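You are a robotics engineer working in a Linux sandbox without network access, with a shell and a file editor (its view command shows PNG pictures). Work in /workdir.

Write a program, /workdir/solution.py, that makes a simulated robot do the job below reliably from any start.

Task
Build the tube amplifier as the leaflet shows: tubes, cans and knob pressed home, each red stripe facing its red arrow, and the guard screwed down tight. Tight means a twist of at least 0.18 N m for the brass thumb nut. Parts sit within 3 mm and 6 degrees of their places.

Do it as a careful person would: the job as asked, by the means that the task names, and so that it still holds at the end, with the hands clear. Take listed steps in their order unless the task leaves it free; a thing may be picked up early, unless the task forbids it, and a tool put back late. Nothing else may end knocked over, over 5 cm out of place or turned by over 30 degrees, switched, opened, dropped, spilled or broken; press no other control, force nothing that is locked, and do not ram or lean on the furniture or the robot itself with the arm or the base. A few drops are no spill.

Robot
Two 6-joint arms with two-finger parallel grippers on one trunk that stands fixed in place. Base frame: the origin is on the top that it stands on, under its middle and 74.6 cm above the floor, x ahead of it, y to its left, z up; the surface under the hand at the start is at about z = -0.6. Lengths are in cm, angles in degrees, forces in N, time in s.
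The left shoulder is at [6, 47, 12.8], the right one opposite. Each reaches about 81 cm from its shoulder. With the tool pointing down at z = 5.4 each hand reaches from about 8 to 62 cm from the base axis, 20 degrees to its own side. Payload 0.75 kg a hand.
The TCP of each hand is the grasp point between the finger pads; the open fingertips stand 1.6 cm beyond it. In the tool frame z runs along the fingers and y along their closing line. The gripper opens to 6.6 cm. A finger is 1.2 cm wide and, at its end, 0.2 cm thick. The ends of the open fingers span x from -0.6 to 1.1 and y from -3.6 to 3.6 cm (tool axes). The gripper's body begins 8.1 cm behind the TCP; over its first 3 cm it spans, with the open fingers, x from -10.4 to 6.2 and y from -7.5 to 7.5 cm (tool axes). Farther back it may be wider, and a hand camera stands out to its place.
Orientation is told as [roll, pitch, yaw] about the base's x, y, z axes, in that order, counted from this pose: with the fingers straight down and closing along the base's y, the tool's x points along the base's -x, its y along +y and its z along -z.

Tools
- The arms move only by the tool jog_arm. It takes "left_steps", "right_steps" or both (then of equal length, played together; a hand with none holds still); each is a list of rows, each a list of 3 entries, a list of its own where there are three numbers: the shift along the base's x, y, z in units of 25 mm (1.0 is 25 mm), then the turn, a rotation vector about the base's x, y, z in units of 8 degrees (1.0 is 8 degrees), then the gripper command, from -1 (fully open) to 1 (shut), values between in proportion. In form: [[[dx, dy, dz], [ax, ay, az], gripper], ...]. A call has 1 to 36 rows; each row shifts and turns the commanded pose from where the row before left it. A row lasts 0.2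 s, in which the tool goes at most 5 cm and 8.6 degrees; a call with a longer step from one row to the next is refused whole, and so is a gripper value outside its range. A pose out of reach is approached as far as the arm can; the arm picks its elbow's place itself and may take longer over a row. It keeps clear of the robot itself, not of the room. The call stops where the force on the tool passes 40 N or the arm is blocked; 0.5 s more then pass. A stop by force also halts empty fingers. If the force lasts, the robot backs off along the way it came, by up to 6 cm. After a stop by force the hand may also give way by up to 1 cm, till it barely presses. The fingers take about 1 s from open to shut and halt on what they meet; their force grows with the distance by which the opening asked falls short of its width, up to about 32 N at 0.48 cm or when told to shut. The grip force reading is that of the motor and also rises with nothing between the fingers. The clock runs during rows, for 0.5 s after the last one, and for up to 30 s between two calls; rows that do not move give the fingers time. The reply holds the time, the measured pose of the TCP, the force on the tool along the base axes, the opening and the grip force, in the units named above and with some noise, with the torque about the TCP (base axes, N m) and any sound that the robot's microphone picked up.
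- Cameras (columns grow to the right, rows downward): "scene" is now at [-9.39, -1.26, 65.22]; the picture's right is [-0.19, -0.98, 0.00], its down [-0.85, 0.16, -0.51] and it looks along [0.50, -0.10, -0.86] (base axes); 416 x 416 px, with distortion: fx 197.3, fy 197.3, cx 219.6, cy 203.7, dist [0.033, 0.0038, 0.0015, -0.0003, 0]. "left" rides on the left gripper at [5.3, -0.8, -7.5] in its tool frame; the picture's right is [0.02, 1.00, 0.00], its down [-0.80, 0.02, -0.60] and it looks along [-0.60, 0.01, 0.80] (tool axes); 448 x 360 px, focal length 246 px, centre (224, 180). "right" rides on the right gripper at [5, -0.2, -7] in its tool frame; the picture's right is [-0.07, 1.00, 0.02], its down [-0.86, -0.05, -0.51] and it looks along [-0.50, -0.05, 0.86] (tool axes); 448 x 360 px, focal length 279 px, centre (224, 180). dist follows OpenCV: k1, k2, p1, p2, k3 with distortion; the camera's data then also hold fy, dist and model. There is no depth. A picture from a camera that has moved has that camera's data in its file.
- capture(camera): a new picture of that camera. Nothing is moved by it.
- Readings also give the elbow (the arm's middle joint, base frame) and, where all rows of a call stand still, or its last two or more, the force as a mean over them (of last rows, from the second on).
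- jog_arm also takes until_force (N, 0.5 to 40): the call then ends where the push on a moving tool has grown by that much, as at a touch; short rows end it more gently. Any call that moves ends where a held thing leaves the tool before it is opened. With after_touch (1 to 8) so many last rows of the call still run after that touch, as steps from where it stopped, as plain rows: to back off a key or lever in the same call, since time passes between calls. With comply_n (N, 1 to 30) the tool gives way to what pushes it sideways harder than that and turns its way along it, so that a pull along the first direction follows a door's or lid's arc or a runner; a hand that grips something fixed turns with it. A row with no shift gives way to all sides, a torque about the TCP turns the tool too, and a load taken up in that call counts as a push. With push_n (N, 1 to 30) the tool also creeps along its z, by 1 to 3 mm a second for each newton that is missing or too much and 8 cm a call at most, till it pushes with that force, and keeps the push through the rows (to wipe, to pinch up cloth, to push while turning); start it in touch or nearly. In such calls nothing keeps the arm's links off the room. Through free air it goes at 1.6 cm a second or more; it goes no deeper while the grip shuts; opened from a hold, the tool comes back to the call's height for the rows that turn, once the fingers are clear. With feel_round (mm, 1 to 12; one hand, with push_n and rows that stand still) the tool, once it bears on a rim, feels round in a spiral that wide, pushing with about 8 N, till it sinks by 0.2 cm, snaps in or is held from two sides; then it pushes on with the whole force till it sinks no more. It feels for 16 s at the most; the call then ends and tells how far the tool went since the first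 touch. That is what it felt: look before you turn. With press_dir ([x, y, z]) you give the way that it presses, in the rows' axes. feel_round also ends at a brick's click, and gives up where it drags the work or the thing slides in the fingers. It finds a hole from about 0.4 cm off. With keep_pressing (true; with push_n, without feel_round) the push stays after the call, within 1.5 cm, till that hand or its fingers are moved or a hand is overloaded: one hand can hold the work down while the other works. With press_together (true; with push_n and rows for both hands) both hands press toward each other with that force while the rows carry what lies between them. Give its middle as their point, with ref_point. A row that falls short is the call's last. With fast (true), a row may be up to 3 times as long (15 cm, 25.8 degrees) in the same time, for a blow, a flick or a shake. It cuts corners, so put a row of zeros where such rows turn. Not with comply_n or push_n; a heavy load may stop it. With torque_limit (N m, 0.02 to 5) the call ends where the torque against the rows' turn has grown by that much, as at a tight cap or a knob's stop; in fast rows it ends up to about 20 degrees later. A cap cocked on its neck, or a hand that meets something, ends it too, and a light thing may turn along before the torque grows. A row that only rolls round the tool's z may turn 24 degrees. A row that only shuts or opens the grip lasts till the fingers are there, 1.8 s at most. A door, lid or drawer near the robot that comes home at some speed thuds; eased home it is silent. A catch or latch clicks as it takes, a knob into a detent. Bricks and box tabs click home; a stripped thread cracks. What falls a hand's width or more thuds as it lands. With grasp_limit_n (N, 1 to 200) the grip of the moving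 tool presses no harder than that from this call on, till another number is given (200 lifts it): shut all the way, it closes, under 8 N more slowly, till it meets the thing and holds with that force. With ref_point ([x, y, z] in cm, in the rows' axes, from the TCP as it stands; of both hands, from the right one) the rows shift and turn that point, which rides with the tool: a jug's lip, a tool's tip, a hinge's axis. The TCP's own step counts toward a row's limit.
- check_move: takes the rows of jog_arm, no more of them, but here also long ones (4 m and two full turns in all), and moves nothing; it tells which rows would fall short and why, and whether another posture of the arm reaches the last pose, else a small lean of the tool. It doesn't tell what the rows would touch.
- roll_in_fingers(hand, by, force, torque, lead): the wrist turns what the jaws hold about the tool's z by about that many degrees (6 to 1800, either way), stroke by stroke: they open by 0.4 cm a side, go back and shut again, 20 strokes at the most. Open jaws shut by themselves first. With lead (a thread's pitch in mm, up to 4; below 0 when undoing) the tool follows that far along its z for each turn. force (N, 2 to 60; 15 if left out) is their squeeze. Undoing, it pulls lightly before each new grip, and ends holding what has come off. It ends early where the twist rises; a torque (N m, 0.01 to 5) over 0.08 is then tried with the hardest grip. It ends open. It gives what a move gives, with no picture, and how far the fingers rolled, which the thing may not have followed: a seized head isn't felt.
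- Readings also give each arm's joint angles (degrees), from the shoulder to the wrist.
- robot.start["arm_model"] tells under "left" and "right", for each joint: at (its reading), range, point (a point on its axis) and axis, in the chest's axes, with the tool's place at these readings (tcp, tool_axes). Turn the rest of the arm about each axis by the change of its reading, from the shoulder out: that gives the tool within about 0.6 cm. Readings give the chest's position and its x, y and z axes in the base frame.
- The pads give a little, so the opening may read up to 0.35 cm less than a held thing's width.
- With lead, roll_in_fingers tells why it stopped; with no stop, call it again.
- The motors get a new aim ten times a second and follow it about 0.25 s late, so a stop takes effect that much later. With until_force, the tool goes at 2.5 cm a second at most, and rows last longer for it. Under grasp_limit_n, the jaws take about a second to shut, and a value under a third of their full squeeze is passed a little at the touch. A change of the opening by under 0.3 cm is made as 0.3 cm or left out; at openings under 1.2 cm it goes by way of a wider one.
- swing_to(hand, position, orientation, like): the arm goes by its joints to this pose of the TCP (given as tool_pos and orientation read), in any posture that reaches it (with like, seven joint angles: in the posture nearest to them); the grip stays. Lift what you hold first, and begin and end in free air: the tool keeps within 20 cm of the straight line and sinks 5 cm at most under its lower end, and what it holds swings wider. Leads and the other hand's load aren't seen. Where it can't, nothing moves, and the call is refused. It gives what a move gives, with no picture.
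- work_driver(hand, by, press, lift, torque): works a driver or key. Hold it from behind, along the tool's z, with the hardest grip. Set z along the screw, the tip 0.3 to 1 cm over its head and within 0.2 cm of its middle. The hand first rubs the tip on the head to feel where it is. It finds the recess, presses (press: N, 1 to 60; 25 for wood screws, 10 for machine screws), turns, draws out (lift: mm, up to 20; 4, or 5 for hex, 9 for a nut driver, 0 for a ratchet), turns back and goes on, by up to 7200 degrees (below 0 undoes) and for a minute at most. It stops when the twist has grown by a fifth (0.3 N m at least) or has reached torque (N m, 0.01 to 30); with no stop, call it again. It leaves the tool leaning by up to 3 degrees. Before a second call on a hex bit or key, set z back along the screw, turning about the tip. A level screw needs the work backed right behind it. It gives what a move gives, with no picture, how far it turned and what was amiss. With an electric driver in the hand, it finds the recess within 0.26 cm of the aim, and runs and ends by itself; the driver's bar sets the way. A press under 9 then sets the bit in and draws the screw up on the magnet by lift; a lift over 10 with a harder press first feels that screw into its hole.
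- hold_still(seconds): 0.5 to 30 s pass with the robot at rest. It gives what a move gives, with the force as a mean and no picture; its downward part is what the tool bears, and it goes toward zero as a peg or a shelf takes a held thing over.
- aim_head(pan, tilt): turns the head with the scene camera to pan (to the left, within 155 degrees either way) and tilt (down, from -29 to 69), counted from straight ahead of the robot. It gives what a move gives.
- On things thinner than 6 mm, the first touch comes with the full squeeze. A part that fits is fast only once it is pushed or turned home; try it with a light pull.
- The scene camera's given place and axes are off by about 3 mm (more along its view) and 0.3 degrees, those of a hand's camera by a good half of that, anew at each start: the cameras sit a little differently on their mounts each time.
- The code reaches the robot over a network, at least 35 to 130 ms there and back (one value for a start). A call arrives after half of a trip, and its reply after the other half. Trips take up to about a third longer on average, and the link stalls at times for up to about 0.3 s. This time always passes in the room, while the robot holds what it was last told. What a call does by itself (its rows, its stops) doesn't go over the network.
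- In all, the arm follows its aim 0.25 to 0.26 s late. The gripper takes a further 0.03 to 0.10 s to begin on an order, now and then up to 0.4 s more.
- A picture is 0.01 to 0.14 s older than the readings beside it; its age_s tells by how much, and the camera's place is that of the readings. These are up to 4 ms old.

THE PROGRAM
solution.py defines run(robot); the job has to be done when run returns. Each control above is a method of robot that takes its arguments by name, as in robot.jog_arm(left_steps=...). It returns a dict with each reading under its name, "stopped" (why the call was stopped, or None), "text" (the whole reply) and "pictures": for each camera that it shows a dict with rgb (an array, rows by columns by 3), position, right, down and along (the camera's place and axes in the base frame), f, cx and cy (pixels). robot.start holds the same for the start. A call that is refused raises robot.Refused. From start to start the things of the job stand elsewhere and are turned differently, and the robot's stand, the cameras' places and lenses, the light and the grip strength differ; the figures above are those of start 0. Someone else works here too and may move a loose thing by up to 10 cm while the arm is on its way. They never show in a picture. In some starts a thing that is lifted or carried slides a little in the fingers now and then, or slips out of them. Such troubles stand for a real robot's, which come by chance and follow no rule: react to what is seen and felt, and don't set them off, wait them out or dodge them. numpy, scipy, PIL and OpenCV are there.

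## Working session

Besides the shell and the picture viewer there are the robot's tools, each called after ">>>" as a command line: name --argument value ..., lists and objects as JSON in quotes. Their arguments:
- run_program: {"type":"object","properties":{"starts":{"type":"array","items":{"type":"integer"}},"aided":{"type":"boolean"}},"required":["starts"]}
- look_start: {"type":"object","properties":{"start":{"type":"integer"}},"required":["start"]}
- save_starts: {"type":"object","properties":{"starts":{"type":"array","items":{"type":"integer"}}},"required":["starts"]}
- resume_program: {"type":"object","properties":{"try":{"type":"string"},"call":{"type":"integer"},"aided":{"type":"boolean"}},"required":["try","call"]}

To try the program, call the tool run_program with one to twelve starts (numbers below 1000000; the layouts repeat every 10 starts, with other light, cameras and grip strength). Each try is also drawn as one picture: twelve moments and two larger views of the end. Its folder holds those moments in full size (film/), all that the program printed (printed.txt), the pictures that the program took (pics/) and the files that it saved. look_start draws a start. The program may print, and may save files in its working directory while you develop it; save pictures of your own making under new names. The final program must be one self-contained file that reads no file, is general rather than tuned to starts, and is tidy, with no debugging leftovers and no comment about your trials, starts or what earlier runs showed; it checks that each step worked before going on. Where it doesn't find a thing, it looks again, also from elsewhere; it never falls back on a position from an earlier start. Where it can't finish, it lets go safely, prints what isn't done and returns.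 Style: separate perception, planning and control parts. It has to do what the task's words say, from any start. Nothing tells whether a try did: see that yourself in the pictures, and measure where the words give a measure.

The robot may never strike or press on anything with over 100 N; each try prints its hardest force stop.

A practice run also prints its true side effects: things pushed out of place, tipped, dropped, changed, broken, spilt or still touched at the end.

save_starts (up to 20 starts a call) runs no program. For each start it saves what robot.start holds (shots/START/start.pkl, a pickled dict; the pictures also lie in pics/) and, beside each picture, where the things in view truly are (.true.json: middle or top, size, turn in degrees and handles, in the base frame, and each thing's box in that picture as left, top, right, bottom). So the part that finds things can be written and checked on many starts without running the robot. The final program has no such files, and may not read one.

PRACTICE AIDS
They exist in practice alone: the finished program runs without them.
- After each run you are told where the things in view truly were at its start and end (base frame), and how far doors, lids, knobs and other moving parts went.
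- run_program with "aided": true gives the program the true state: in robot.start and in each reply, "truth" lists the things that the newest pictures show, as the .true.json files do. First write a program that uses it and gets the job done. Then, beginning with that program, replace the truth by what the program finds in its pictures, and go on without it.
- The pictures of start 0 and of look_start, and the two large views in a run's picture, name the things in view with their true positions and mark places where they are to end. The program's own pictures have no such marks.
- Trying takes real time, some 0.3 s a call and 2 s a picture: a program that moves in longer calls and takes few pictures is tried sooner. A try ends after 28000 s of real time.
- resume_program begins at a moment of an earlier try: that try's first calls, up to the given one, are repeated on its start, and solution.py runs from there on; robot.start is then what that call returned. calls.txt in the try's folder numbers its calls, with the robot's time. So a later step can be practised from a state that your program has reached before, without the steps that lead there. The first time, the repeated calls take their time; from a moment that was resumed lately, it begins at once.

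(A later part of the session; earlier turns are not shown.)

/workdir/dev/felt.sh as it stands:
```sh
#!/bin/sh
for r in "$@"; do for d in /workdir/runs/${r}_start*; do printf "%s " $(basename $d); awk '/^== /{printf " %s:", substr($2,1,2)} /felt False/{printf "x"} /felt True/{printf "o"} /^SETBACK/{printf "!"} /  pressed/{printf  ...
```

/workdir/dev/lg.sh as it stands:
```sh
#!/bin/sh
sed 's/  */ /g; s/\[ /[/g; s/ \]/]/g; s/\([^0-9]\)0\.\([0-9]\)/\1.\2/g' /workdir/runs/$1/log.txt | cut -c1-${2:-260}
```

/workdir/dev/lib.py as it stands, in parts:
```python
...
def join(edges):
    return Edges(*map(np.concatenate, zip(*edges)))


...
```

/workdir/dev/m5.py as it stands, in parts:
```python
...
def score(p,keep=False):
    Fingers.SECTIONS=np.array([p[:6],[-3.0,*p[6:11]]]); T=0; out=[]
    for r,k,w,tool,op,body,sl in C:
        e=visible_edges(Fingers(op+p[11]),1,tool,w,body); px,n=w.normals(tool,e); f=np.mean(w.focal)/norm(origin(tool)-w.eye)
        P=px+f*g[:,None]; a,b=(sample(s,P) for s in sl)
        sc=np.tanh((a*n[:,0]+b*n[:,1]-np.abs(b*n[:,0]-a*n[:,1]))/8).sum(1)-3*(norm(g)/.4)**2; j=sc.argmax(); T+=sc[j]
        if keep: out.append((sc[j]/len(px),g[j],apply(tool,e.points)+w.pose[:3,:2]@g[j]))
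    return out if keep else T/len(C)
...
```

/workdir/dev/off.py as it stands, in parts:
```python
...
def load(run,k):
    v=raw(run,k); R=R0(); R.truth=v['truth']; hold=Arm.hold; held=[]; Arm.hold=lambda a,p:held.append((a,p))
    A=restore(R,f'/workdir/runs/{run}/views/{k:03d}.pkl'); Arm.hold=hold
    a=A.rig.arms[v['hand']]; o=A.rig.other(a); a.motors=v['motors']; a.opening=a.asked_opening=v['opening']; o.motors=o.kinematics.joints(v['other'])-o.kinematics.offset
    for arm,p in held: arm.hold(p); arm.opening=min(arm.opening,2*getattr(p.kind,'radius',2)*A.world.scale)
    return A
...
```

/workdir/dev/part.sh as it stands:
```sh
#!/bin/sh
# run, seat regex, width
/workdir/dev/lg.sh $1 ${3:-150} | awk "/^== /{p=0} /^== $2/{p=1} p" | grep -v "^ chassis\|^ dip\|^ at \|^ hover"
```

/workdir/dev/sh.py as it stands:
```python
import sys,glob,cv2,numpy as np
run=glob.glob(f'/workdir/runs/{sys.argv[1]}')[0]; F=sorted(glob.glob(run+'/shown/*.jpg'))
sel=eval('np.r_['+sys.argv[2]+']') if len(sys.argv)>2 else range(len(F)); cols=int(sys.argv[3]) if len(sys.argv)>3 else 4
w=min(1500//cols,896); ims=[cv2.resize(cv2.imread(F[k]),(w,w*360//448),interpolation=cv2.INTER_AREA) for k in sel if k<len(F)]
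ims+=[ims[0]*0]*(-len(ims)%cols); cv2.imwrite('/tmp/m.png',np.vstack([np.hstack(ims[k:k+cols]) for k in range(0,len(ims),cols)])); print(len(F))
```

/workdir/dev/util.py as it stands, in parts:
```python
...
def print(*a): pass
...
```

```bash
cd /workdir && sh dev/lg.sh 028_start55 140 | awk '/seating cost 1.3/{p++} p==1' | head -32; python3 dev/sh.py 028_start55 5:11 3
```

```text
 seating cost 1.3
 chassis [-.02 -.01 -.01 -.01 -.01 .03] .91 35 C[40.8, -8.7] -86.0 W[41.2 -8.4 5.2] -85.9
 hover T[-.5 .1 1.4] t2 y70
 dip 0:-2/0 0:12/0 1:44/0 3:51/0 5:50/0 8:51/0 i 4 [10. 12. 17.]
 rim [-.57 .27 1.05] T[-.5 .1 .9] t3 y70
 hover T[-0. -.3 1.2] t3 y70
 dip 0:23/0 0:15/0 3:20/0 6:40/0 7:39/0 i None [8. 10. 12.]
 felt False [-.01 -.13 1.01] T[-0. -.4 .8] t3 y71
 hover T[-.1 -.2 1.5] t3 y70
 dip 0:8/0 0:35/0 1:49/0 0:63/0 1:63/0 1:68/0 4:70/0 5:69/0 10:72/0 i 3 [13. 15. 20.]
 felt False [.01 .32 .91] T[-0. 0. .8] t6 y70
 hover T[-0. -.2 1.6] t5 y70
 dip 0:29/0 0:71/0 3:73/0 2:73/0 5:73/0 6:76/0 9:76/0 i 2 [13. 15. 18.]
 felt False [.04 .07 .93] T[-0. -.2 .8] t7 y70
 hover T[-.1 -.3 1.4] t7 y70
 dip 0:49/0 0:56/0 2:55/0 4:56/0 7:55/0 i None [2. 2. 8.]
 felt False [-.19 -.06 .97] T[-.2 -.4 .9] t9 y70
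 hover T[.1 -.4 1.4] t8 y70
 dip 0:0/0 0:4/0 2:3/0 4:44/0 4:55/0 7:55/0 i 2 [6. 5. 12.]
 felt False [.12 -.11 .94] T[.1 -.5 .9] t9 y70
 hover T[-.3 -.4 1.] t9 y70
 dip 0:11/0 0:16/0 2:16/0 4:16/0 6:16/0 7:16/0 i 3 [-6. -6. 8.]
 felt False [-.16 -.03 .96] T[-.2 -.4 .9] t10 y70
 hover T[.1 -.3 1.3] t9 y70
 dip 0:0/0 0:9/0 0:52/0 2:52/0 1:54/0 3:53/0 4:58/0 7:59/0 i 3 [8. 9. 16.]
 felt True [.2 .42 .82] T[.1 0. .8] t11 y70
 dip 0:4/0 0:2/0 1:8/0 5:14/32 8:8/19 10:6/12 13:5/7 i None [7. 8. 20.]
 pushed [.14 .43 .77] T[.1 .1 .8] t10 y71
 released T[1.6 3.1 -1.5] t97 y59
 confirm .0 [-.02 -.13 .07] 18
SETBACK 273 11 the can C1 is not in its seat ['secure', 'press_home', 'rests_well']
 chassis [.03 .01 .01 .02 .01 .03] 1.0 246 C[40.8, -8.7] -86.0 W[41.2 -8.4 5.2] -85.9
46
```

View /tmp/m.png

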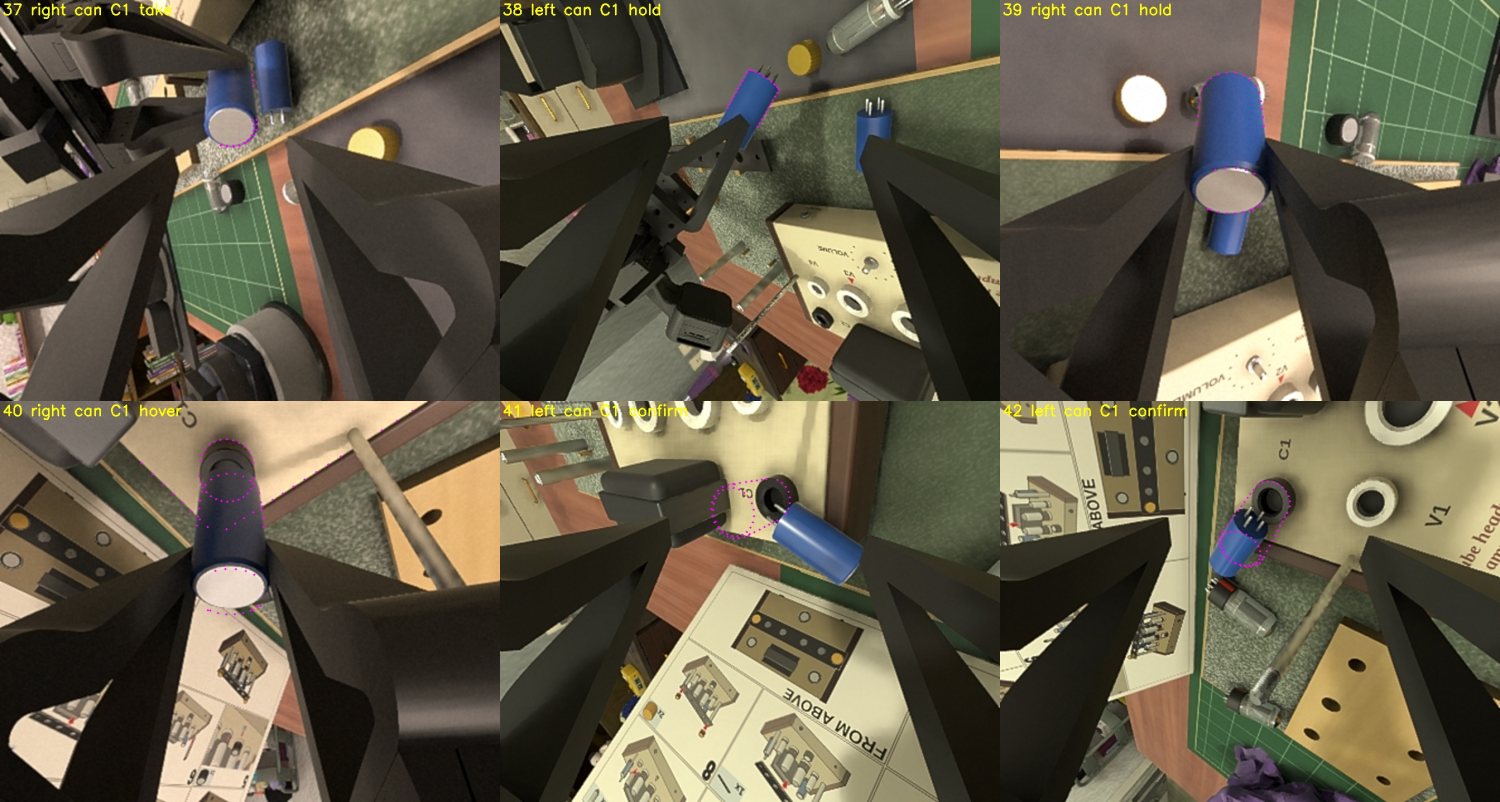

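```bash
cd /workdir && cat > dev/m15.py <<'E'
import pickle,numpy as np
R=pickle.load(open('/tmp/slides.pkl','rb'))
D=lambda n:.13 if 'tube' in n else .3
def run(rule):
    T={}
    for c,name,fake,r in R:
        k=rule(r,name,c[2]); least=D(name)/2+.06; ok=max(r[k,:2])>least
        e=r[k,8] if r[k,1]>least else r[k,7] if ok else r[k,6]
        if not fake or r[0,6]>.6: T.setdefault((name[:5],fake),[]).append((ok and e>.6,not ok,e))
    return ' '.join(f"{n}:{np.sum(T[n,0],0)[0]:.0f}/{np.sum(T[n,0],0)[1]:.0f}|{np.sum(T.get((n,1),[(0,0,0)]),0)[0]:.0f}/{np.sum(T.get((n,1),[(0,0,0)]),0)[1]:.0f}" for n in sorted({k[0] for k in T})),T
def mk(score,f,a):
    def rule(r,name,n):
        s=score(r); k=1+np.argmax(s[1:]); return k if s[k]>f*max(s[0],0)+a else 0
    return rule
print('wrong/unmeasured: true prior | slid prior'); T=run(mk(lambda r:r[:,0],1,9))[1]; print({k:len(v) for k,v in T.items()})
for nm,sc,L in (('never',lambda r:r[:,0],[(1,9)]),('Lw',lambda r:r[:,0],[(1.3,.1),(1.3,.25),(1.5,.35)]),('Lw+Lo',lambda r:(r[:,0]+r[:,1])/2,[(1.3,.1),(1.2,.2),(1.3,.25)]),
   ('sumW',lambda r:r[:,2],[(1.2,6),(1.2,12)]),('sum',lambda r:(r[:,2]+r[:,4])/2,[(1.1,4),(1.2,6),(1.2,10)])):
    for f,a in L: print(nm,f,a,run(mk(sc,f,a))[0])
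E
python3 dev/m15.py; sh dev/felt.sh 028 | cut -c1-150 | head -30
```

```text
wrong/unmeasured: true prior | slid prior
{('can', 0): 60, ('can', 1): 29, ('large', 0): 64, ('large', 1): 58, ('small', 0): 54, ('small', 1): 45, ('knob', 0): 20, ('pilla', 0): 41, ('pilla', 1): 37, ('guard', 0): 15, ('guard', 1): 11, ('thumb', 0): 24}
never 1 9 can:0/7|3/16 guard:0/2|2/7 knob:0/5|0/0 large:0/1|32/9 pilla:0/0|22/5 small:0/4|17/19 thumb:0/8|0/0
Lw 1.3 0.1 can:0/7|0/5 guard:0/2|0/1 knob:0/4|0/0 large:1/1|8/1 pilla:1/0|12/0 small:2/4|8/5 thumb:0/7|0/0
Lw 1.3 0.25 can:0/7|1/7 guard:0/2|0/2 knob:0/5|0/0 large:1/1|10/1 pilla:0/0|14/1 small:0/4|9/7 thumb:0/7|0/0
Lw 1.5 0.35 can:0/7|1/7 guard:0/2|2/7 knob:0/5|0/0 large:1/1|13/2 pilla:0/0|15/2 small:0/4|13/10 thumb:0/8|0/0
Lw+Lo 1.3 0.1 can:0/7|0/3 guard:0/2|0/1 knob:0/4|0/0 large:1/1|10/1 pilla:0/0|4/0 small:0/4|8/4 thumb:0/7|0/0
Lw+Lo 1.2 0.2 can:0/7|1/7 guard:0/2|0/2 knob:0/4|0/0 large:1/1|13/2 pilla:0/0|5/0 small:0/4|11/9 thumb:0/7|0/0
Lw+Lo 1.3 0.25 can:0/7|1/8 guard:0/2|0/2 knob:0/5|0/0 large:1/1|17/3 pilla:0/0|8/0 small:0/4|12/9 thumb:0/7|0/0
sumW 1.2 6 can:0/7|0/5 guard:0/2|0/1 knob:0/5|0/0 large:2/1|9/1 pilla:0/0|7/0 small:0/5|8/6 thumb:0/7|0/0
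sumW 1.2 12 can:0/7|1/7 guard:0/2|0/1 knob:0/5|0/0 large:1/1|12/1 pilla:0/0|10/0 small:0/4|12/10 thumb:0/8|0/0
sum 1.1 4 can:0/7|0/4 guard:0/2|0/1 knob:0/5|0/0 large:1/1|9/0 pilla:0/0|1/0 small:1/4|10/5 thumb:0/6|0/0
sum 1.2 6 can:0/7|0/5 guard:0/2|0/1 knob:0/5|0/0 large:1/1|13/1 pilla:0/0|5/0 small:0/4|12/6 thumb:0/7|0/0
sum 1.2 10 can:0/7|0/7 guard:0/2|0/1 knob:0/5|0/0 large:1/1|18/3 pilla:0/0|6/0 small:0/4|17/9 thumb:0/8|0/0
028_start33  ca:op ca:o la:xxxxxo la:o sm:o sm:!o kn:xo pi:!o pi:!!!!
028_start37  ca:o ca:o la:o la:o sm:o sm:o kn:xo pi:xo pi:oo!!!!!! gu:xo th:xo th:o
028_start40  ca:op ca:!!o la:o la:o sm:!o sm:o kn:xxo pi:xo pi:o gu:o th:o th:o
028_start41  ca:!!o ca:!!op la:o la:o sm:o sm:o kn:o pi:o pi:o gu:xo th:
028_start42  ca:!o ca:op la:o la:xxxxxo sm:o sm:!o kn:xo pi:o pi:o gu:xxxo th:xo th:xo
028_start43  ca:xop ca:op la:o la:o sm:o sm:!o!p!!!!
028_start46  ca:o ca:!!!!xop la:o la:o sm:o sm:xxo kn:o pi:o pi:o gu:o th:o th:o
028_start49  ca:!o ca:o la:o la:xo sm:o sm:o kn:
028_start54  ca:o!op ca:o la:o la:xxo sm:o sm:o kn:xo pi:o pi:o gu:o th:xxo th:o
028_start55  ca:xxxxxxo!o!o ca:!!!!!!
028_start57  ca:o ca:o la:o la:o sm:o sm:o kn:o pi:xo pi:xo gu:o th:o th:xo
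028_start58  ca:op ca:o la:o la:o sm:o sm:o kn:xxxo pi:xo pi:o gu:!!xo th:o! th:o
```

```bash
cd /workdir && sh dev/part.sh 028_start43 "small tube V4" 170 | sed 's/np.float64//g' | head -56; echo; sh dev/part.sh 028_start33 "small tube V4" 170 | head -14;  sh dev/part.sh 028_start33 "pillar" 170 | sed 's/np.float64//g' | head -36
```

```text
== small tube V4 641 1123.9 67
cal [-0. 0. -.5 .1 -.3 2.1 .4 .7] [-.1 .1 -.4 -.3 .4 .8 .5 -3.5] .4 C[37.6, 17.1] -92.0 W[37.5 17. 5.2] -92.6
found [('thu', [14, 8, -1], 1.17), ('kno', [16, 32, 0], 1.11), ('pil', [40, -3, 0], 1.07), ('gua', [23, -8, 2], 1.03), ('thu', [15, -9, 0], 1.03), ('pil', [43, -11, 0], .
 confirm .68 [3.66 -2.13 .31] 176
 # 702 check 14 left hand would fall short: row 13, 14 (row 13: the arm would meet the robot's body; short by .9 cm and .0 degrees; no clear posture reaches the last pose
 # 703 check 11 left hand would fall short: row 10, 11 (row 10: the arm would meet the robot's body; short by .7 cm and .0 degrees; no clear posture reaches the last pose
 # 704 check 8 left hand would fall short: row 8 (row 8: the arm would meet the robot's body; short by .8 cm and .0 degrees; no clear posture reaches the last pose from h
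 # 705 check 14 left hand would fall short: row 13, 14 (row 13: the arm would meet the robot's body; short by .9 cm and .0 degrees; no clear posture reaches the last pose
 pick 9.3 left 122@[-.4,-.1,.7] 2.5 [19.15 54.99 .51]
 take: off [.01 .01 .02 -.01 -.08 .04] .68
 # 713 jog_arm 1237.0 stopped in row 2 (left hand): the force on the tool passed its limit at 58 N (the readings are from after the stop); the commanded pose is now the m
SETBACK 714 70 the fingers did not get round the small tube ['bring', 'pick_up', 'grasp']
 confirm .65 [.06 .15 -.01] 0
 # 724 check 7 left hand would fall short: row 7 (row 7: the arm would meet the robot's body; short by .6 cm and .0 degrees; no clear posture reaches the last pose from h
 # 725 check 30 left hand would fall short: row 30 (row 30: the arm would meet the robot's body; short by .6 cm and .0 degrees; no clear posture reaches the last pose fro
 # 726 check 30 left hand would fall short: row 29, 30 (row 29: the arm would meet the robot's body; short by 1.6 cm and .0 degrees; no clear posture reaches the last pos
 # 727 check 7 left hand would fall short: row 7 (row 7: the arm would meet the robot's body; short by .6 cm and .0 degrees; no clear posture reaches the last pose from h
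 # 728 check 30 left hand would fall short: row 29, 30 (row 29: the arm would meet the robot's body; short by 1.6 cm and .0 degrees; no clear posture reaches the last pos
 # 729 check 9 left hand would fall short: row 7, 8, 9 (row 7: the arm would meet the robot's body; short by 1.0 cm and 1.0 degrees; no clear posture reaches the last pos
 # 730 check 11 left hand would fall short: row 10, 11 (row 10: the arm would meet the robot's body; short by .9 cm and .0 degrees; no clear posture reaches the last pose
 pick 9.9 left 90@[-.6,-.4,1.0] 3.0 [19.2 55.15 .49]
 take: off [.03 .01 0. -.08 .06 .24] .86
 shut 1.9 25.2
 seating cost inf
 pass 6.4 26@[-.0,.0,3.4] [35.09 -10.43 8.03]
 hold 127 [-.16 .01 .06 -.01 1.45 .07] .36 .37 .37 2 err [.2 .1 -0. .7] [0. .1 0. -.4]
 take: off [-.02 -.06 -.01 -0. .06 -.14] .17
 shut 1.9 25.1
 hold 130 [-.19 -0. .55 0. -.51 -0.] .0 .0 .0 2 err [.1 .1 .1 .3] [-.1 .1 .6 .6]
 hold 132 [-.24 0. .53 -0. .11 0.] .0 .04 .0 2 err [-0. 0. .1 .1] [-.2 0. .6 0.]
 hold 134 [.11 0. -.09 -0. -.62 0.] .55 .75 .0 2 err [0. -0. -0. .4] [.1 -0. -.1 .4]
 seating cost 3.7
 rim [.72 -0. 1.] T[.7 -.1 .9] t1 y73
 felt True [.03 -.01 .3] T[.1 -0. .3] t0 y73
 # 812 jog_arm 1392.3 stopped in row 6 (right hand): the force on the tool passed its limit at 40 N (the readings are from after the stop); the commanded pose is now the 
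 pushed [.09 .1 .16] T[0. -0. .1] t1 y73
 released T[0. -0. .1] t0 y73
 confirm .05 [.09 -.01 -.01] 8
SETBACK 822 85 the small tube V4 is not in its seat ['secure', 'press_home', 'rests_well']
 confirm .22 [.01 -.08 -.41] 1
 confirm .23 [.05 -.03 -.01] 1
 misfit [.13 -.12 1.46] T[0. -0. .1] t0 y73
 top left 0@[.0,.1,6.2] [-.03 .13 0.]
 # 866 jog_arm 1473.0 stopped in row 3 (left hand): the force on the tool passed its limit at 40 N (the readings are from after the stop); the commanded pose is now the m
 pressed T[0. .1 .1] t0 y74
 confirm .04 [.17 .08 -.22] 7
SETBACK 873 91 the small tube V4 is not in its seat ['secure', 'press_home', 'rests_well']
 confirm .0 [.31 .02 -.22] 11
 search [((.0), [39.7, 8.5, 6.3]), ((.0), [48.2, 5.3, 1.7]), ((.0), [32.3, 7.2, 6.0])]
cal [-0. 0. -.5 .1 -.3 2.1 .4 .7] [-.1 .1 -.4 -.3 .4 .8 .5 -3.5] .44 C[37.7, 17.0] -92.0 W[37.5 17. 5.3] -92.6
found [('thu', [15, -8, -1], 1.25), ('pil', [40, -3, 0], 1.11), ('thu', [14, 8, -1], 1.1), ('pil', [43, -12, 0], 1.06), ('kno', [16, 32, 0], 1.04), ('gua', [23, -8, 2], .
cal [-0. 0. -.5 .2 -.3 2.1 .4 .7] [-.1 .1 -.4 -.3 .4 .8 .5 -3.5] .48 C[37.7, 17.0] -92.0 W[37.5 17. 5.3] -92.6
found [('thu', [14, 8, -1], 1.24), ('thu', [15, -9, -1], 1.2), ('kno', [16, 32, -1], 1.14), ('pil', [40, -3, 0], 1.08), ('pil', [43, -12, 0], 1.02), ('gua', [23, -8, 2], 
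 confirm .0 [-.06 .04 -.06] 1
 search [((.01), [36.8, 12.2, 6.4]), ((.0), [39.0, 14.0, 6.3]), ((.0), [42.0, 17.8, 6.3])]
cal [-0. 0. -.5 .2 -.3 2.1 .4 .7] [-0. .1 -.4 -.2 .4 .8 .5 -3.5] .48 C[37.7, 17.0] -92.0 W[37.5 17. 5.3] -92.6

== small tube V4 665 1201.3 67
 confirm .95 [-.06 .05 -.08] 3
 # 675 check 11 left hand would fall short: row 10, 11 (row 10: the arm would meet the robot's body; short by .7 cm and .0 degrees; no clear posture reaches the last pose
 # 676 check 8 left hand would fall short: row 7, 8 (row 7: the arm would meet the robot's body; short by .6 cm and .0 degrees; no clear posture reaches the last pose fro
 # 677 check 7 left hand would fall short: row 7 (row 7: the arm would meet the robot's body; short by .9 cm and .0 degrees; no clear posture reaches the last pose from h
 # 678 check 11 left hand would fall short: row 10, 11 (row 10: the arm would meet the robot's body; short by .7 cm and .0 degrees; no clear posture reaches the last pose
 pick 9.5 left 122@[-.4,-.1,.7] 2.5 [19.14 54.99 .46]
 take: off [.02 .01 -0. .02 -.21 -.05] 1.22
 # 684 jog_arm 1227.5 stopped in row 8 (left hand): the force on the tool passed its limit at 40 N (the readings are from after the stop); the commanded pose is now the m
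SETBACK 684 70 the left arm could not go straight to its goal ['bring', 'pick_up', 'grasp', 'glide']
 confirm .8 [-0. .02 .01] 0
 # 703 check 7 left hand would fall short: row 7 (row 7: the arm would meet the robot's body; short by .7 cm and .0 degrees; no clear posture reaches the last pose from h
 # 704 check 30 left hand would fall short: row 30 (row 30: the arm would meet the robot's body; short by .8 cm and .0 degrees; no clear posture reaches the last pose fro
 # 705 check 9 left hand would fall short: row 8, 9 (row 8: the arm would meet the robot's body; short by .6 cm and .0 degrees; no clear posture reaches the last pose fro
== pillar by V1 858 1492.8 85
 confirm .7 [-.19 -.27 .08] 6
 pick .8 left 45@[.1,-.0,3.3] 3.4 [38.73 -2.32 .47]
 take: off [.05 .16 .02 .03 0. -.23] .16
 confirm .57 [-.07 -0. .01] 0
 pick .8 left 45@[.1,-.0,3.3] 3.4 [38.66 -2.32 .48]
 take: off [.09 .21 .03 -.25 .12 1.02] .15
 shut .0 25.7
SETBACK 896 91 the fingers did not shut on the pillar ['bring', 'pick_up', 'grasp']
 confirm .0 [2.08 -1.72 .13] 28
 search [((.33), [46.2, 2.9, 5.9]), ((.28), [26.1, -.5, .7]), ((.15), [39.5, 6.9, 5.3])]
 confirm .93 [.24 -.3 .16] 3
 pick .8 left 45@[.0,-.0,3.3] 3.4 [43.77 -11.14 .37]
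 take: off [-.2 -.11 -.07 -.06 .02 .36] .41
 shut 1.32 33.2
 hold 141 [.22 -.02 .09 -.1 -.35 -.1] .9 .9 .33 2 err [-.2 -0. -.1 -.2] [0. -.1 0. .1]
 seating cost .6
 rim [-.17 .07 12.37] T[-.3 .2 12.3] t1 y-123
 felt True [.08 .1 10.62] T[.1 .2 10.5] t1 y-123
 hold 144 [-.07 .04 .09 .24 .13 .23] .11 .12 .43 2 err [.1 -.1 -0. .3] [0. -.1 .1 -0.]
 pushed [.03 .07 .44] T[-.1 .1 .3] t0 y-123
 released T[-0. .1 0.] t0 y-123
 confirm 1.07 [.04 0. -.05] 0
 misfit [.04 -.05 .1] T[-0. .1 0.] t0 y-123
== pillar by V4 981 1712.6 103
 confirm .27 [.69 1.56 -.95] 17
 search [((.12), [40.9, 15.8, 5.5]), ((.1), [41.6, 7.0, 5.2]), ((.09), [39.4, 17.2, 5.6])]
cal [.1 .2 -.8 .3 -1.1 2.1 1.2 .3] [-0. .2 -.4 -.2 .4 .6 .5 -3.5] 6.59 C[39.0, 17.6] -94.0 W[38.8 17.5 5.4] -94.5
found [('thu', [15, -8, 0], 1.16), ('gua', [23, -7, 2], .9), ('thu', [14, 8, 0], .78)]
cal [0. .1 -.5 .2 -.5 2.1 .6 .5] [-0. .1 -.4 -.2 .4 .7 .5 -3.4] 7.79 C[39.0, 17.6] -94.0 W[38.8 17.5 5.3] -94.6
found [('thu', [15, -8, 0], 1.29), ('thu', [14, 8, -1], 1.03), ('gua', [23, -7, 2], .96), ('pil', [37, 17, 5], .3)]
 confirm .0 [1.07 -1.23 -.01] 16
 search [((.12), [51.0, 19.5, 1.1]), ((.08), [31.9, 22.5, 5.0]), ((.08), [41.5, 26.0, 4.9])]
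cal [0. 0. -.5 .2 -.4 2.1 .6 .6] [-0. .1 -.4 -.2 .4 .7 .5 -3.4] 7.07 C[39.0, 17.6] -94.0 W[38.8 17.5 5.3] -94.6
found [('thu', [15, -8, -1], 1.12), ('thu', [14, 8, -1], 1.09), ('gua', [23, -7, 2], .99)]
SETBACK 1173 107 no pillar was found ['bring', 'pick_up', 'choose']
```

```bash
cd /workdir; wc -l src/*.py; cat src/70_lookout.py
```

```text
    23 src/00_head.py
   185 src/10_geometry.py
   140 src/20_shapes.py
    48 src/22_robot.py
   270 src/24_kit.py
    40 src/25_seats.py
   100 src/26_world.py
   186 src/30_vision.py
   284 src/32_finding.py
    72 src/35_calibration.py
    78 src/50_routes.py
   331 src/52_grasps.py
   275 src/60_control.py
    57 src/62_rig.py
   286 src/70_lookout.py
   184 src/80_handling.py
   275 src/85_fitting.py
    85 src/90_assembly.py
  2919 total
# ======================================================================================
# Perception in motion: taking the cameras to where they see
# ======================================================================================

class Lookout:
    """Keeps the world up to date."""

    WORK_MIDDLE, WORK_REACH = (33.0, 0.0), (26.0, 68.0)

    def __init__(self, rig):
        self.rig = rig
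        self.world = self.calibration = None

    def look(self, arm):
        """A view from a hand. The fingers and the other arm are ruled out in it, except for a finger
        that is behind the part that it holds."""
        view, other = arm.look(), self.rig.other(arm)
        for hand, side in itertools.product((arm, other), (-1, 1)):
            corners = apply(hand.pose, finger_corners(hand.opening, side))[:16 if hand is arm else None]
            behind = hand is other and hand.load and side * apply(inverse(hand.pose), view.eye)[1] < hand.opening / 2
            if view.local(corners)[:, 2].min() > 0.5 and not behind:
                view.blank(corners, 5)
        view.screens = arm_solids(other.kinematics, other.q)[:3] + [PALM.moved(other.pose)]
        return view

    def look_from(self, arm, *postures):
        """A view from the first of these postures that the arm can get to, in a list that is empty if
        it gets to none."""
        try:
            self.rig.travel(arm, *postures)
        except Setback as setback:
            log("  no vantage", setback)  #dev
            print(f"A view was left out: {setback}")
            return []
        return [self.look(arm)]

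    def overview(self, pan=0.0, tilt=56.0):
        self.rig.robot.aim_head(pan=pan, tilt=tilt)
        picture = self.rig.robot.capture(camera="scene")["pictures"]["scene"]
        return View(picture, camera_pose(picture))

    def find_work(self):
        """Finds the chassis with the head's camera and calibrates both arms on it."""
        rig = self.rig
        rig.unexplored = [box([-100, -150, -10], [150, 150, 13]), box([58, -150, 0], [150, 150, 31])]
        for pan, tilt in ((0, 56), (15, 50), (-15, 62)):
            scene = self.overview(pan, tilt)
            for chassis in rough_poses(scene, CHASSIS, 0.96, [40, 0, 5.5], (20, 45), 10)[:3]:
                board = rough_poses(scene, BOARD, 0.96, origin(chassis) - 5 * Z, (18, 18), 4)[0]
                self.world = rig.world = World(0.96, chassis, board)
                self.calibration = Calibration(rig.arms, self.world)
                if all(self.calibrate(arm) for arm in self.free_arms(origin(chassis))):
                    return
        raise Setback("the chassis was not found")

    def calibrate(self, arm, wanted=6):
        """Looks at the chassis from postures that differ widely. False if it does not show."""
        world = self.world
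        self.rig.park(self.rig.other(arm))
        q, _ = self.rig.space(arm).viewpoints(arm.mount, origin(world.chassis) + Z, [22, 29, 36], [5, 25, 40, 52])
        q = q[(np.abs(q[:, 3]) < 85) & (np.abs(q[:, 5]) < 140)]
        postures = [q[np.argmin(effort(q - np.median(q, 0)))]]
        while len(postures) < wanted + 3:
            postures.append(q[np.argmax(np.min([effort(q - other) for other in postures], 0))])
        gains, tries = [], 0
        while len(gains) < wanted and tries - len(gains) < (4 if gains else 2):
            choice = np.argmin(effort(np.array(postures[:wanted - len(gains) if gains else 1]) - arm.q))
            tries += 1
            for view in self.look_from(arm, postures.pop(choice)):
                fit = find_chassis_near(view, world.scale, world.chassis)
                if fit.support > 0.65 and fit.count > 100:
                    self.calibration.add(arm, arm.motors, view, CHASSIS, fit)
                    self.calibration.solve()
                    gains.append(colour_gains(view, world.scale, fit.pose))
        if gains:
            arm.colour_gains = np.median(gains, 0)
        self.rig.park(arm)
        return len(gains) >= wanted - 1

    def sweep(self, arm, points, needs, rng):
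        """Takes pictures till each point has been seen as often as it needs, or no posture helps."""
        space, lens = self.rig.space(arm), self.look(arm)
        own = points[norm(points - arm.kinematics.shoulder) < 62]
        q = np.concatenate([rng.permutation(space.viewpoints(arm.mount, target * [1, 1, 0] + 3 * Z, [27, 31],
                                                             [rng.uniform(8, 30)])[0])[:40]
                            for target in rng.permutation(own)[:40]])
        cameras = arm.camera(q)
        rays = points - origin(cameras)[:, None]
        worth = (sample(lens.clear, lens.pixels(apply(lens.pose @ inverse(cameras), points)))
                 * np.clip((48 - norm(rays)) / 10, 0, 1) * np.clip(-5 * unit(rays)[..., 2] - 3, 0, 1))
        for solid in self.world.screens()[:2] + STAND:
            worth *= [~solid.hides(points, eye) for eye in origin(cameras)]
        shots = []
        while (gains := np.minimum(worth, needs) @ needs).max() > 18:
            best = np.argmax(gains / (1.0 + effort(q - arm.q)))
            for view in self.look_from(arm, q[best]):
                shots.append((arm, arm.motors, view))
                needs -= np.minimum(worth[best], needs)
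            worth[norm(origin(cameras) - origin(cameras[best])) < 8] *= 0.3
        return shots

    def survey(self):
        """Views of the whole work top. They also refine the calibration."""
        world = self.world
        points = free_spots(world, self.WORK_MIDDLE, self.WORK_REACH, spacing=4.0)
        points = np.concatenate([points + 1.5 * Z, points[::2] + PILLAR.length * Z])
        needs = np.where(world.placed(BOARD.levels(), world.board)[1].distance(points * [1, 1, 0]) < 12, 2.0, 0.7)
        rng = np.random.default_rng(len(self.calibration.sightings))
        shots = []
        for arm in self.rig.arms.values():
            own = (points[:, 1] * arm.kinematics.side < 4)
            shots += self.sweep(arm, points[own], needs[own], rng)
            self.rig.park(arm)
        views = [view for _, _, view in shots]
        screens = world.screens()
        board = fit_level(BOARD, world.scale, world.board, views, screens, BOARD.RACK).pose
        for arm, motors, view in shots:
            for shape, pose, hiding in ((BOARD, board, screens), (CHASSIS, world.chassis, world.shapes())):
                if len(visible_edges(shape, world.scale, pose, view, hiding).points) > 40:
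                    fit = fit_shape(shape, world.scale, pose, [view], [0.5] * 6, (8, 6, 4, 3, 2), hiding)
                    if fit.support > 0.7:
                        self.calibration.add(arm, motors, view, shape, fit)
        self.calibration.solve()
        for arm, motors, view in shots:
            view.pose = arm.camera(motors + arm.kinematics.offset)
        return views

    def find_parts(self):
        """Surveys the work top anew and finds the parts that are not in their seats."""
        world = self.world
        views = self.survey()
        world.parts = [part for part in world.parts if part.seat]
        wanted = [seat.kind for seat in SEATS if not world.occupant(seat)]
        spots = free_spots(world, self.WORK_MIDDLE, self.WORK_REACH)
        sights = [sight for kind in dict.fromkeys(wanted) for sight in sights_of(world, kind, views, spots, 12)]
        world.parts += distinct_parts(world, sights, wanted)
        self.rig.unexplored = []
        log("cal", *[np.r_[untwist(a.kinematics.foot)[3:5], a.kinematics.offset].round(1) for a in self.rig.arms.values()], np.sqrt((self.calibration.misfit ** 2).mean()).round(2), true_chassis(self.rig.robot))  #dev
        log("found", [(p.kind.name[:3], origin(p.pose).round().astype(int).tolist(), round(float(p.l), 2)) for p in world.parts if not p.seat])  #dev

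    def vantage(self, arm, target, merit, distances, slants):
        """A view of the target from the side that has the most merit, in a list that is empty if
        the arm cannot get one."""
        arm.asked_opening = FULL_OPENING
        q, ways = self.rig.space(arm).viewpoints(arm.mount, target, distances, slants, squint=20)
        costs = (0.25 * effort(q - arm.q) + 0.25 * effort(q - PARKED) + norm(ways) / 14 - merit(unit(ways))
                 + 0.5 * shortfall(arm.kinematics.slack(q), 0, 15))
        return self.look_from(arm, *q[np.argsort(costs)[:60:12]])

    def free_arms(self, target):
        """The arms that hold nothing, the one nearest to the target first."""
        return sorted((arm for arm in self.rig.arms.values() if not arm.load),
                      key=lambda arm: norm(arm.kinematics.shoulder - target))

    def views_round(self, target, count, distances, slants):
        """Views of a place from sides that differ, taken by the nearer arm."""
        arm = self.free_arms(target)[0]
        self.rig.park(self.rig.other(arm))
        views = []

        def novelty(ways):
            return sum(np.minimum(angle_between(ways, view.eye - target), 60) / 25 for view in views)

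        for _ in range(count):
            views += self.vantage(arm, target, novelty, distances, slants)
        return views

    def confirm(self, part):
        """Measures a part from close by. False if it is not there."""
        scale, screens = self.world.scale, self.world.screens(part)
        distances = (24, 30) if part.kind is GUARD else np.array([0, 4, 11]) + max(16, 2.2 * part.kind.length)
        views = self.views_round(landmarks(part.kind, scale, part.pose)[0], 2, distances, (10, 25, 35, 45))
        if not views:
            return False
        sight = recognise(part.kind, scale, part.pose, views, screens, reversal=0.7)
        log("  confirm", round(sight.likeness, 2), origin(sight.pose - part.pose), round(angle_between(axis_of(sight.pose), axis_of(part.pose))))  #dev
        for view in views: show(view, part.kind, sight.pose, "confirm")  #dev
        if sight.likeness < part.kind.doubt * (0.55 if part.seat else 1):
            return False
        part.pose, part.oriented = sight.pose, False
        self.read_stripe(part, views)
        return True

    def search_near(self, part):
        """Looks for a part round the place where it was last known to be."""
        world = self.world
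        world.parts.remove(part)
        place = landmarks(part.kind, world.scale, part.pose)[0]
        place[2] = world.ground(place) + 2
        views = self.views_round(place, 3, (28, 33), (5, 18, 30))
        sights = sights_of(world, part.kind, views, free_spots(world, place, (14, 14)), 6) if views else []
        log("  search", [(round(s.likeness, 2), origin(s.pose).round(1).tolist()) for s in sights[:3]])  #dev
        world.parts += distinct_parts(world, sights, [part.kind])

    def read_stripe(self, part, views):
        """Turns a keyed part's x axis to its stripe, if that shows. Returns how squarely it did."""
        if not part.kind.keyed:
            return 0.0
        bearing, squareness = stripe_bearing(self.world.scale, part.pose, views, self.world.screens(part))
        if squareness > (0.5 if part.oriented and abs(bearing) < 25 else 0.0):
            part.pose, part.oriented = part.pose @ turn("z", bearing), True
        return squareness

    def drift(self, view):
        """The motion that takes the chassis from where it is known to be to where the view shows it;
        None if it is not near there."""
        world = self.world
        fit = fit_shape(CHASSIS, world.scale, world.chassis, [view], [0.2, 0.2, 0.08, 0.15, 0.15, 0.3], (10, 7, 5, 3, 2),
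                        world.shapes())
        log("    chassis", untwist(inverse(world.chassis) @ fit.pose), round(fit.support, 2), fit.count, true_chassis(self.rig.robot))  #dev
        if fit.count < 40:
            return np.eye(4)
        near = fit.support > 0.6 and norm(origin(fit.pose - world.chassis)) < 0.6
        return fit.pose @ inverse(world.chassis) if near else None

    def check_chassis(self):
        """Looks whether the chassis is still in its place, and measures it anew if not."""
        world = self.world
        corners = apply(world.chassis, patch([-10, 10], [-6, 6], 0, ()))
        for view in self.views_round(origin(world.chassis) + Z, 1, (27, 33), (5, 20, 32)):
            drift = self.drift(view)
            if drift is None or norm((apply(drift, corners) - corners)[:, :2]).max() > 0.2:
                self.find_chassis_again()

    def find_chassis_again(self):
        """Measures the place of a chassis that has been moved, with all that sits on it. If it is not
        near its last place, the head's camera looks for it first."""
        world, before = self.world, self.world.chassis
        shape = FittedChassis([part.seat for part in world.parts if part.seat])
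        for far in (False, True):
            if far:
                self.rig.park_both()
                world.move_chassis(rough_poses(self.overview(), CHASSIS, world.scale, origin(before), (13, 13), 10)[0])
            views = self.views_round(origin(world.chassis) + Z, 3, (27, 33), (5, 20, 32))
            fit = views and fit_level(shape, world.scale, world.chassis, views)
            log("  chassis again", fit and (untwist(inverse(before) @ fit.pose), round(fit.support, 2), fit.count), true_chassis(self.rig.robot))  #dev
            if fit and fit.support > 0.45:
                self.calibration.add_place(fit.pose)
                return
        world.move_chassis(before)
        raise Setback("the chassis was not found again")

    def watch(self, arm, sides=(Y, -Y)):
        """Views of what an arm holds, last its own. A slender part is also seen by the other hand from
        one of the tool's sides, unless that shows it end on."""
        if not arm.load.kind.slender:
            return [self.look(arm)]
        middle, axis = landmarks(arm.load.kind, self.world.scale, arm.load.pose)[0], axis_of(arm.load.pose)

        def merit(ways):
            facing = (ways @ arm.pose[:3, :3] @ np.transpose(sides)).max(1)
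            return 3 * facing - 1.5 * (ways @ axis) ** 2 - self.world.clutter(middle, ways)

        views = self.vantage(self.rig.other(arm), middle, merit, (16, 20, 25, 32), (5, 20, 35, 50, 64))
        return [view for view in views if abs(unit(view.eye - middle) @ axis) < 0.8] + [self.look(arm)]

    def measure_hold(self, arm, views):
        """Finds how a part sits between the fingers; False if the views leave that in doubt. The other
        hand's view tells how far it has slid, and is then brought into line with the hand's own."""
        part, scale, first, own = arm.load, self.world.scale, views[0], views[-1]
        screens, least = self.world.screens(part), part.kind.doubt / 2 + 0.06
        sight = between_pads(part.kind, scale, part.pose, arm.pose, first, screens, 0.0 if first is own else 0.25)
        scores = [*between_pads.scores]  #dev
        if first is not own:
            guess = squared_up(part.kind, sight.pose, arm.pose)
            close = held_sight(part.kind, scale, guess, arm.pose, own, screens, [0.25, 0.06, 0.2, 0.6, 1.2, 0.6])
            scores.append(close.likeness)  #dev
            pose = close.pose if close.likeness > least else guess
            first.pose = pose @ inverse(sight.pose) @ first.pose
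            sight = sight._replace(pose=pose)
        pads = arm.pose @ shift(FINGER_MIDDLE, 0, 1.0)  #dev
        log("    hold", views[0].index, untwist(inverse(pads) @ sight.pose @ inverse(part.pose) @ pads), *np.round(scores, 2), len(views), "err", true_error(arm, part.pose), true_error(arm, sight.pose))  #dev
        for view in views: show(view, part.kind, sight.pose, "hold")  #dev
        if sight.likeness > least:
            part.pose = sight.pose
            arm.hold(part)
        return sight.likeness > least

    def follow_nut(self, arm, part):
        """Finds the middle of a nut on its rod, at its known height, from the hand that turns it."""
        view = self.look(arm)
        fit = search_pose(part.kind, self.world.scale, part.pose, [view], [0.2, 0.2, 0.03, 0.5, 0.5, 0.01], np.eye(4))
        log("    nut", origin(fit.pose - part.pose), round(fit.support, 2), fit.count, origin(fit.pose - self.world.seat_pose(part.seat)))  #dev
        show(view, part.kind, fit.pose, "nut")  #dev
        if fit.support > 0.25:
            part.pose = shift_by(origin(fit.pose - part.pose) * [1, 1, 0]) @ part.pose
```

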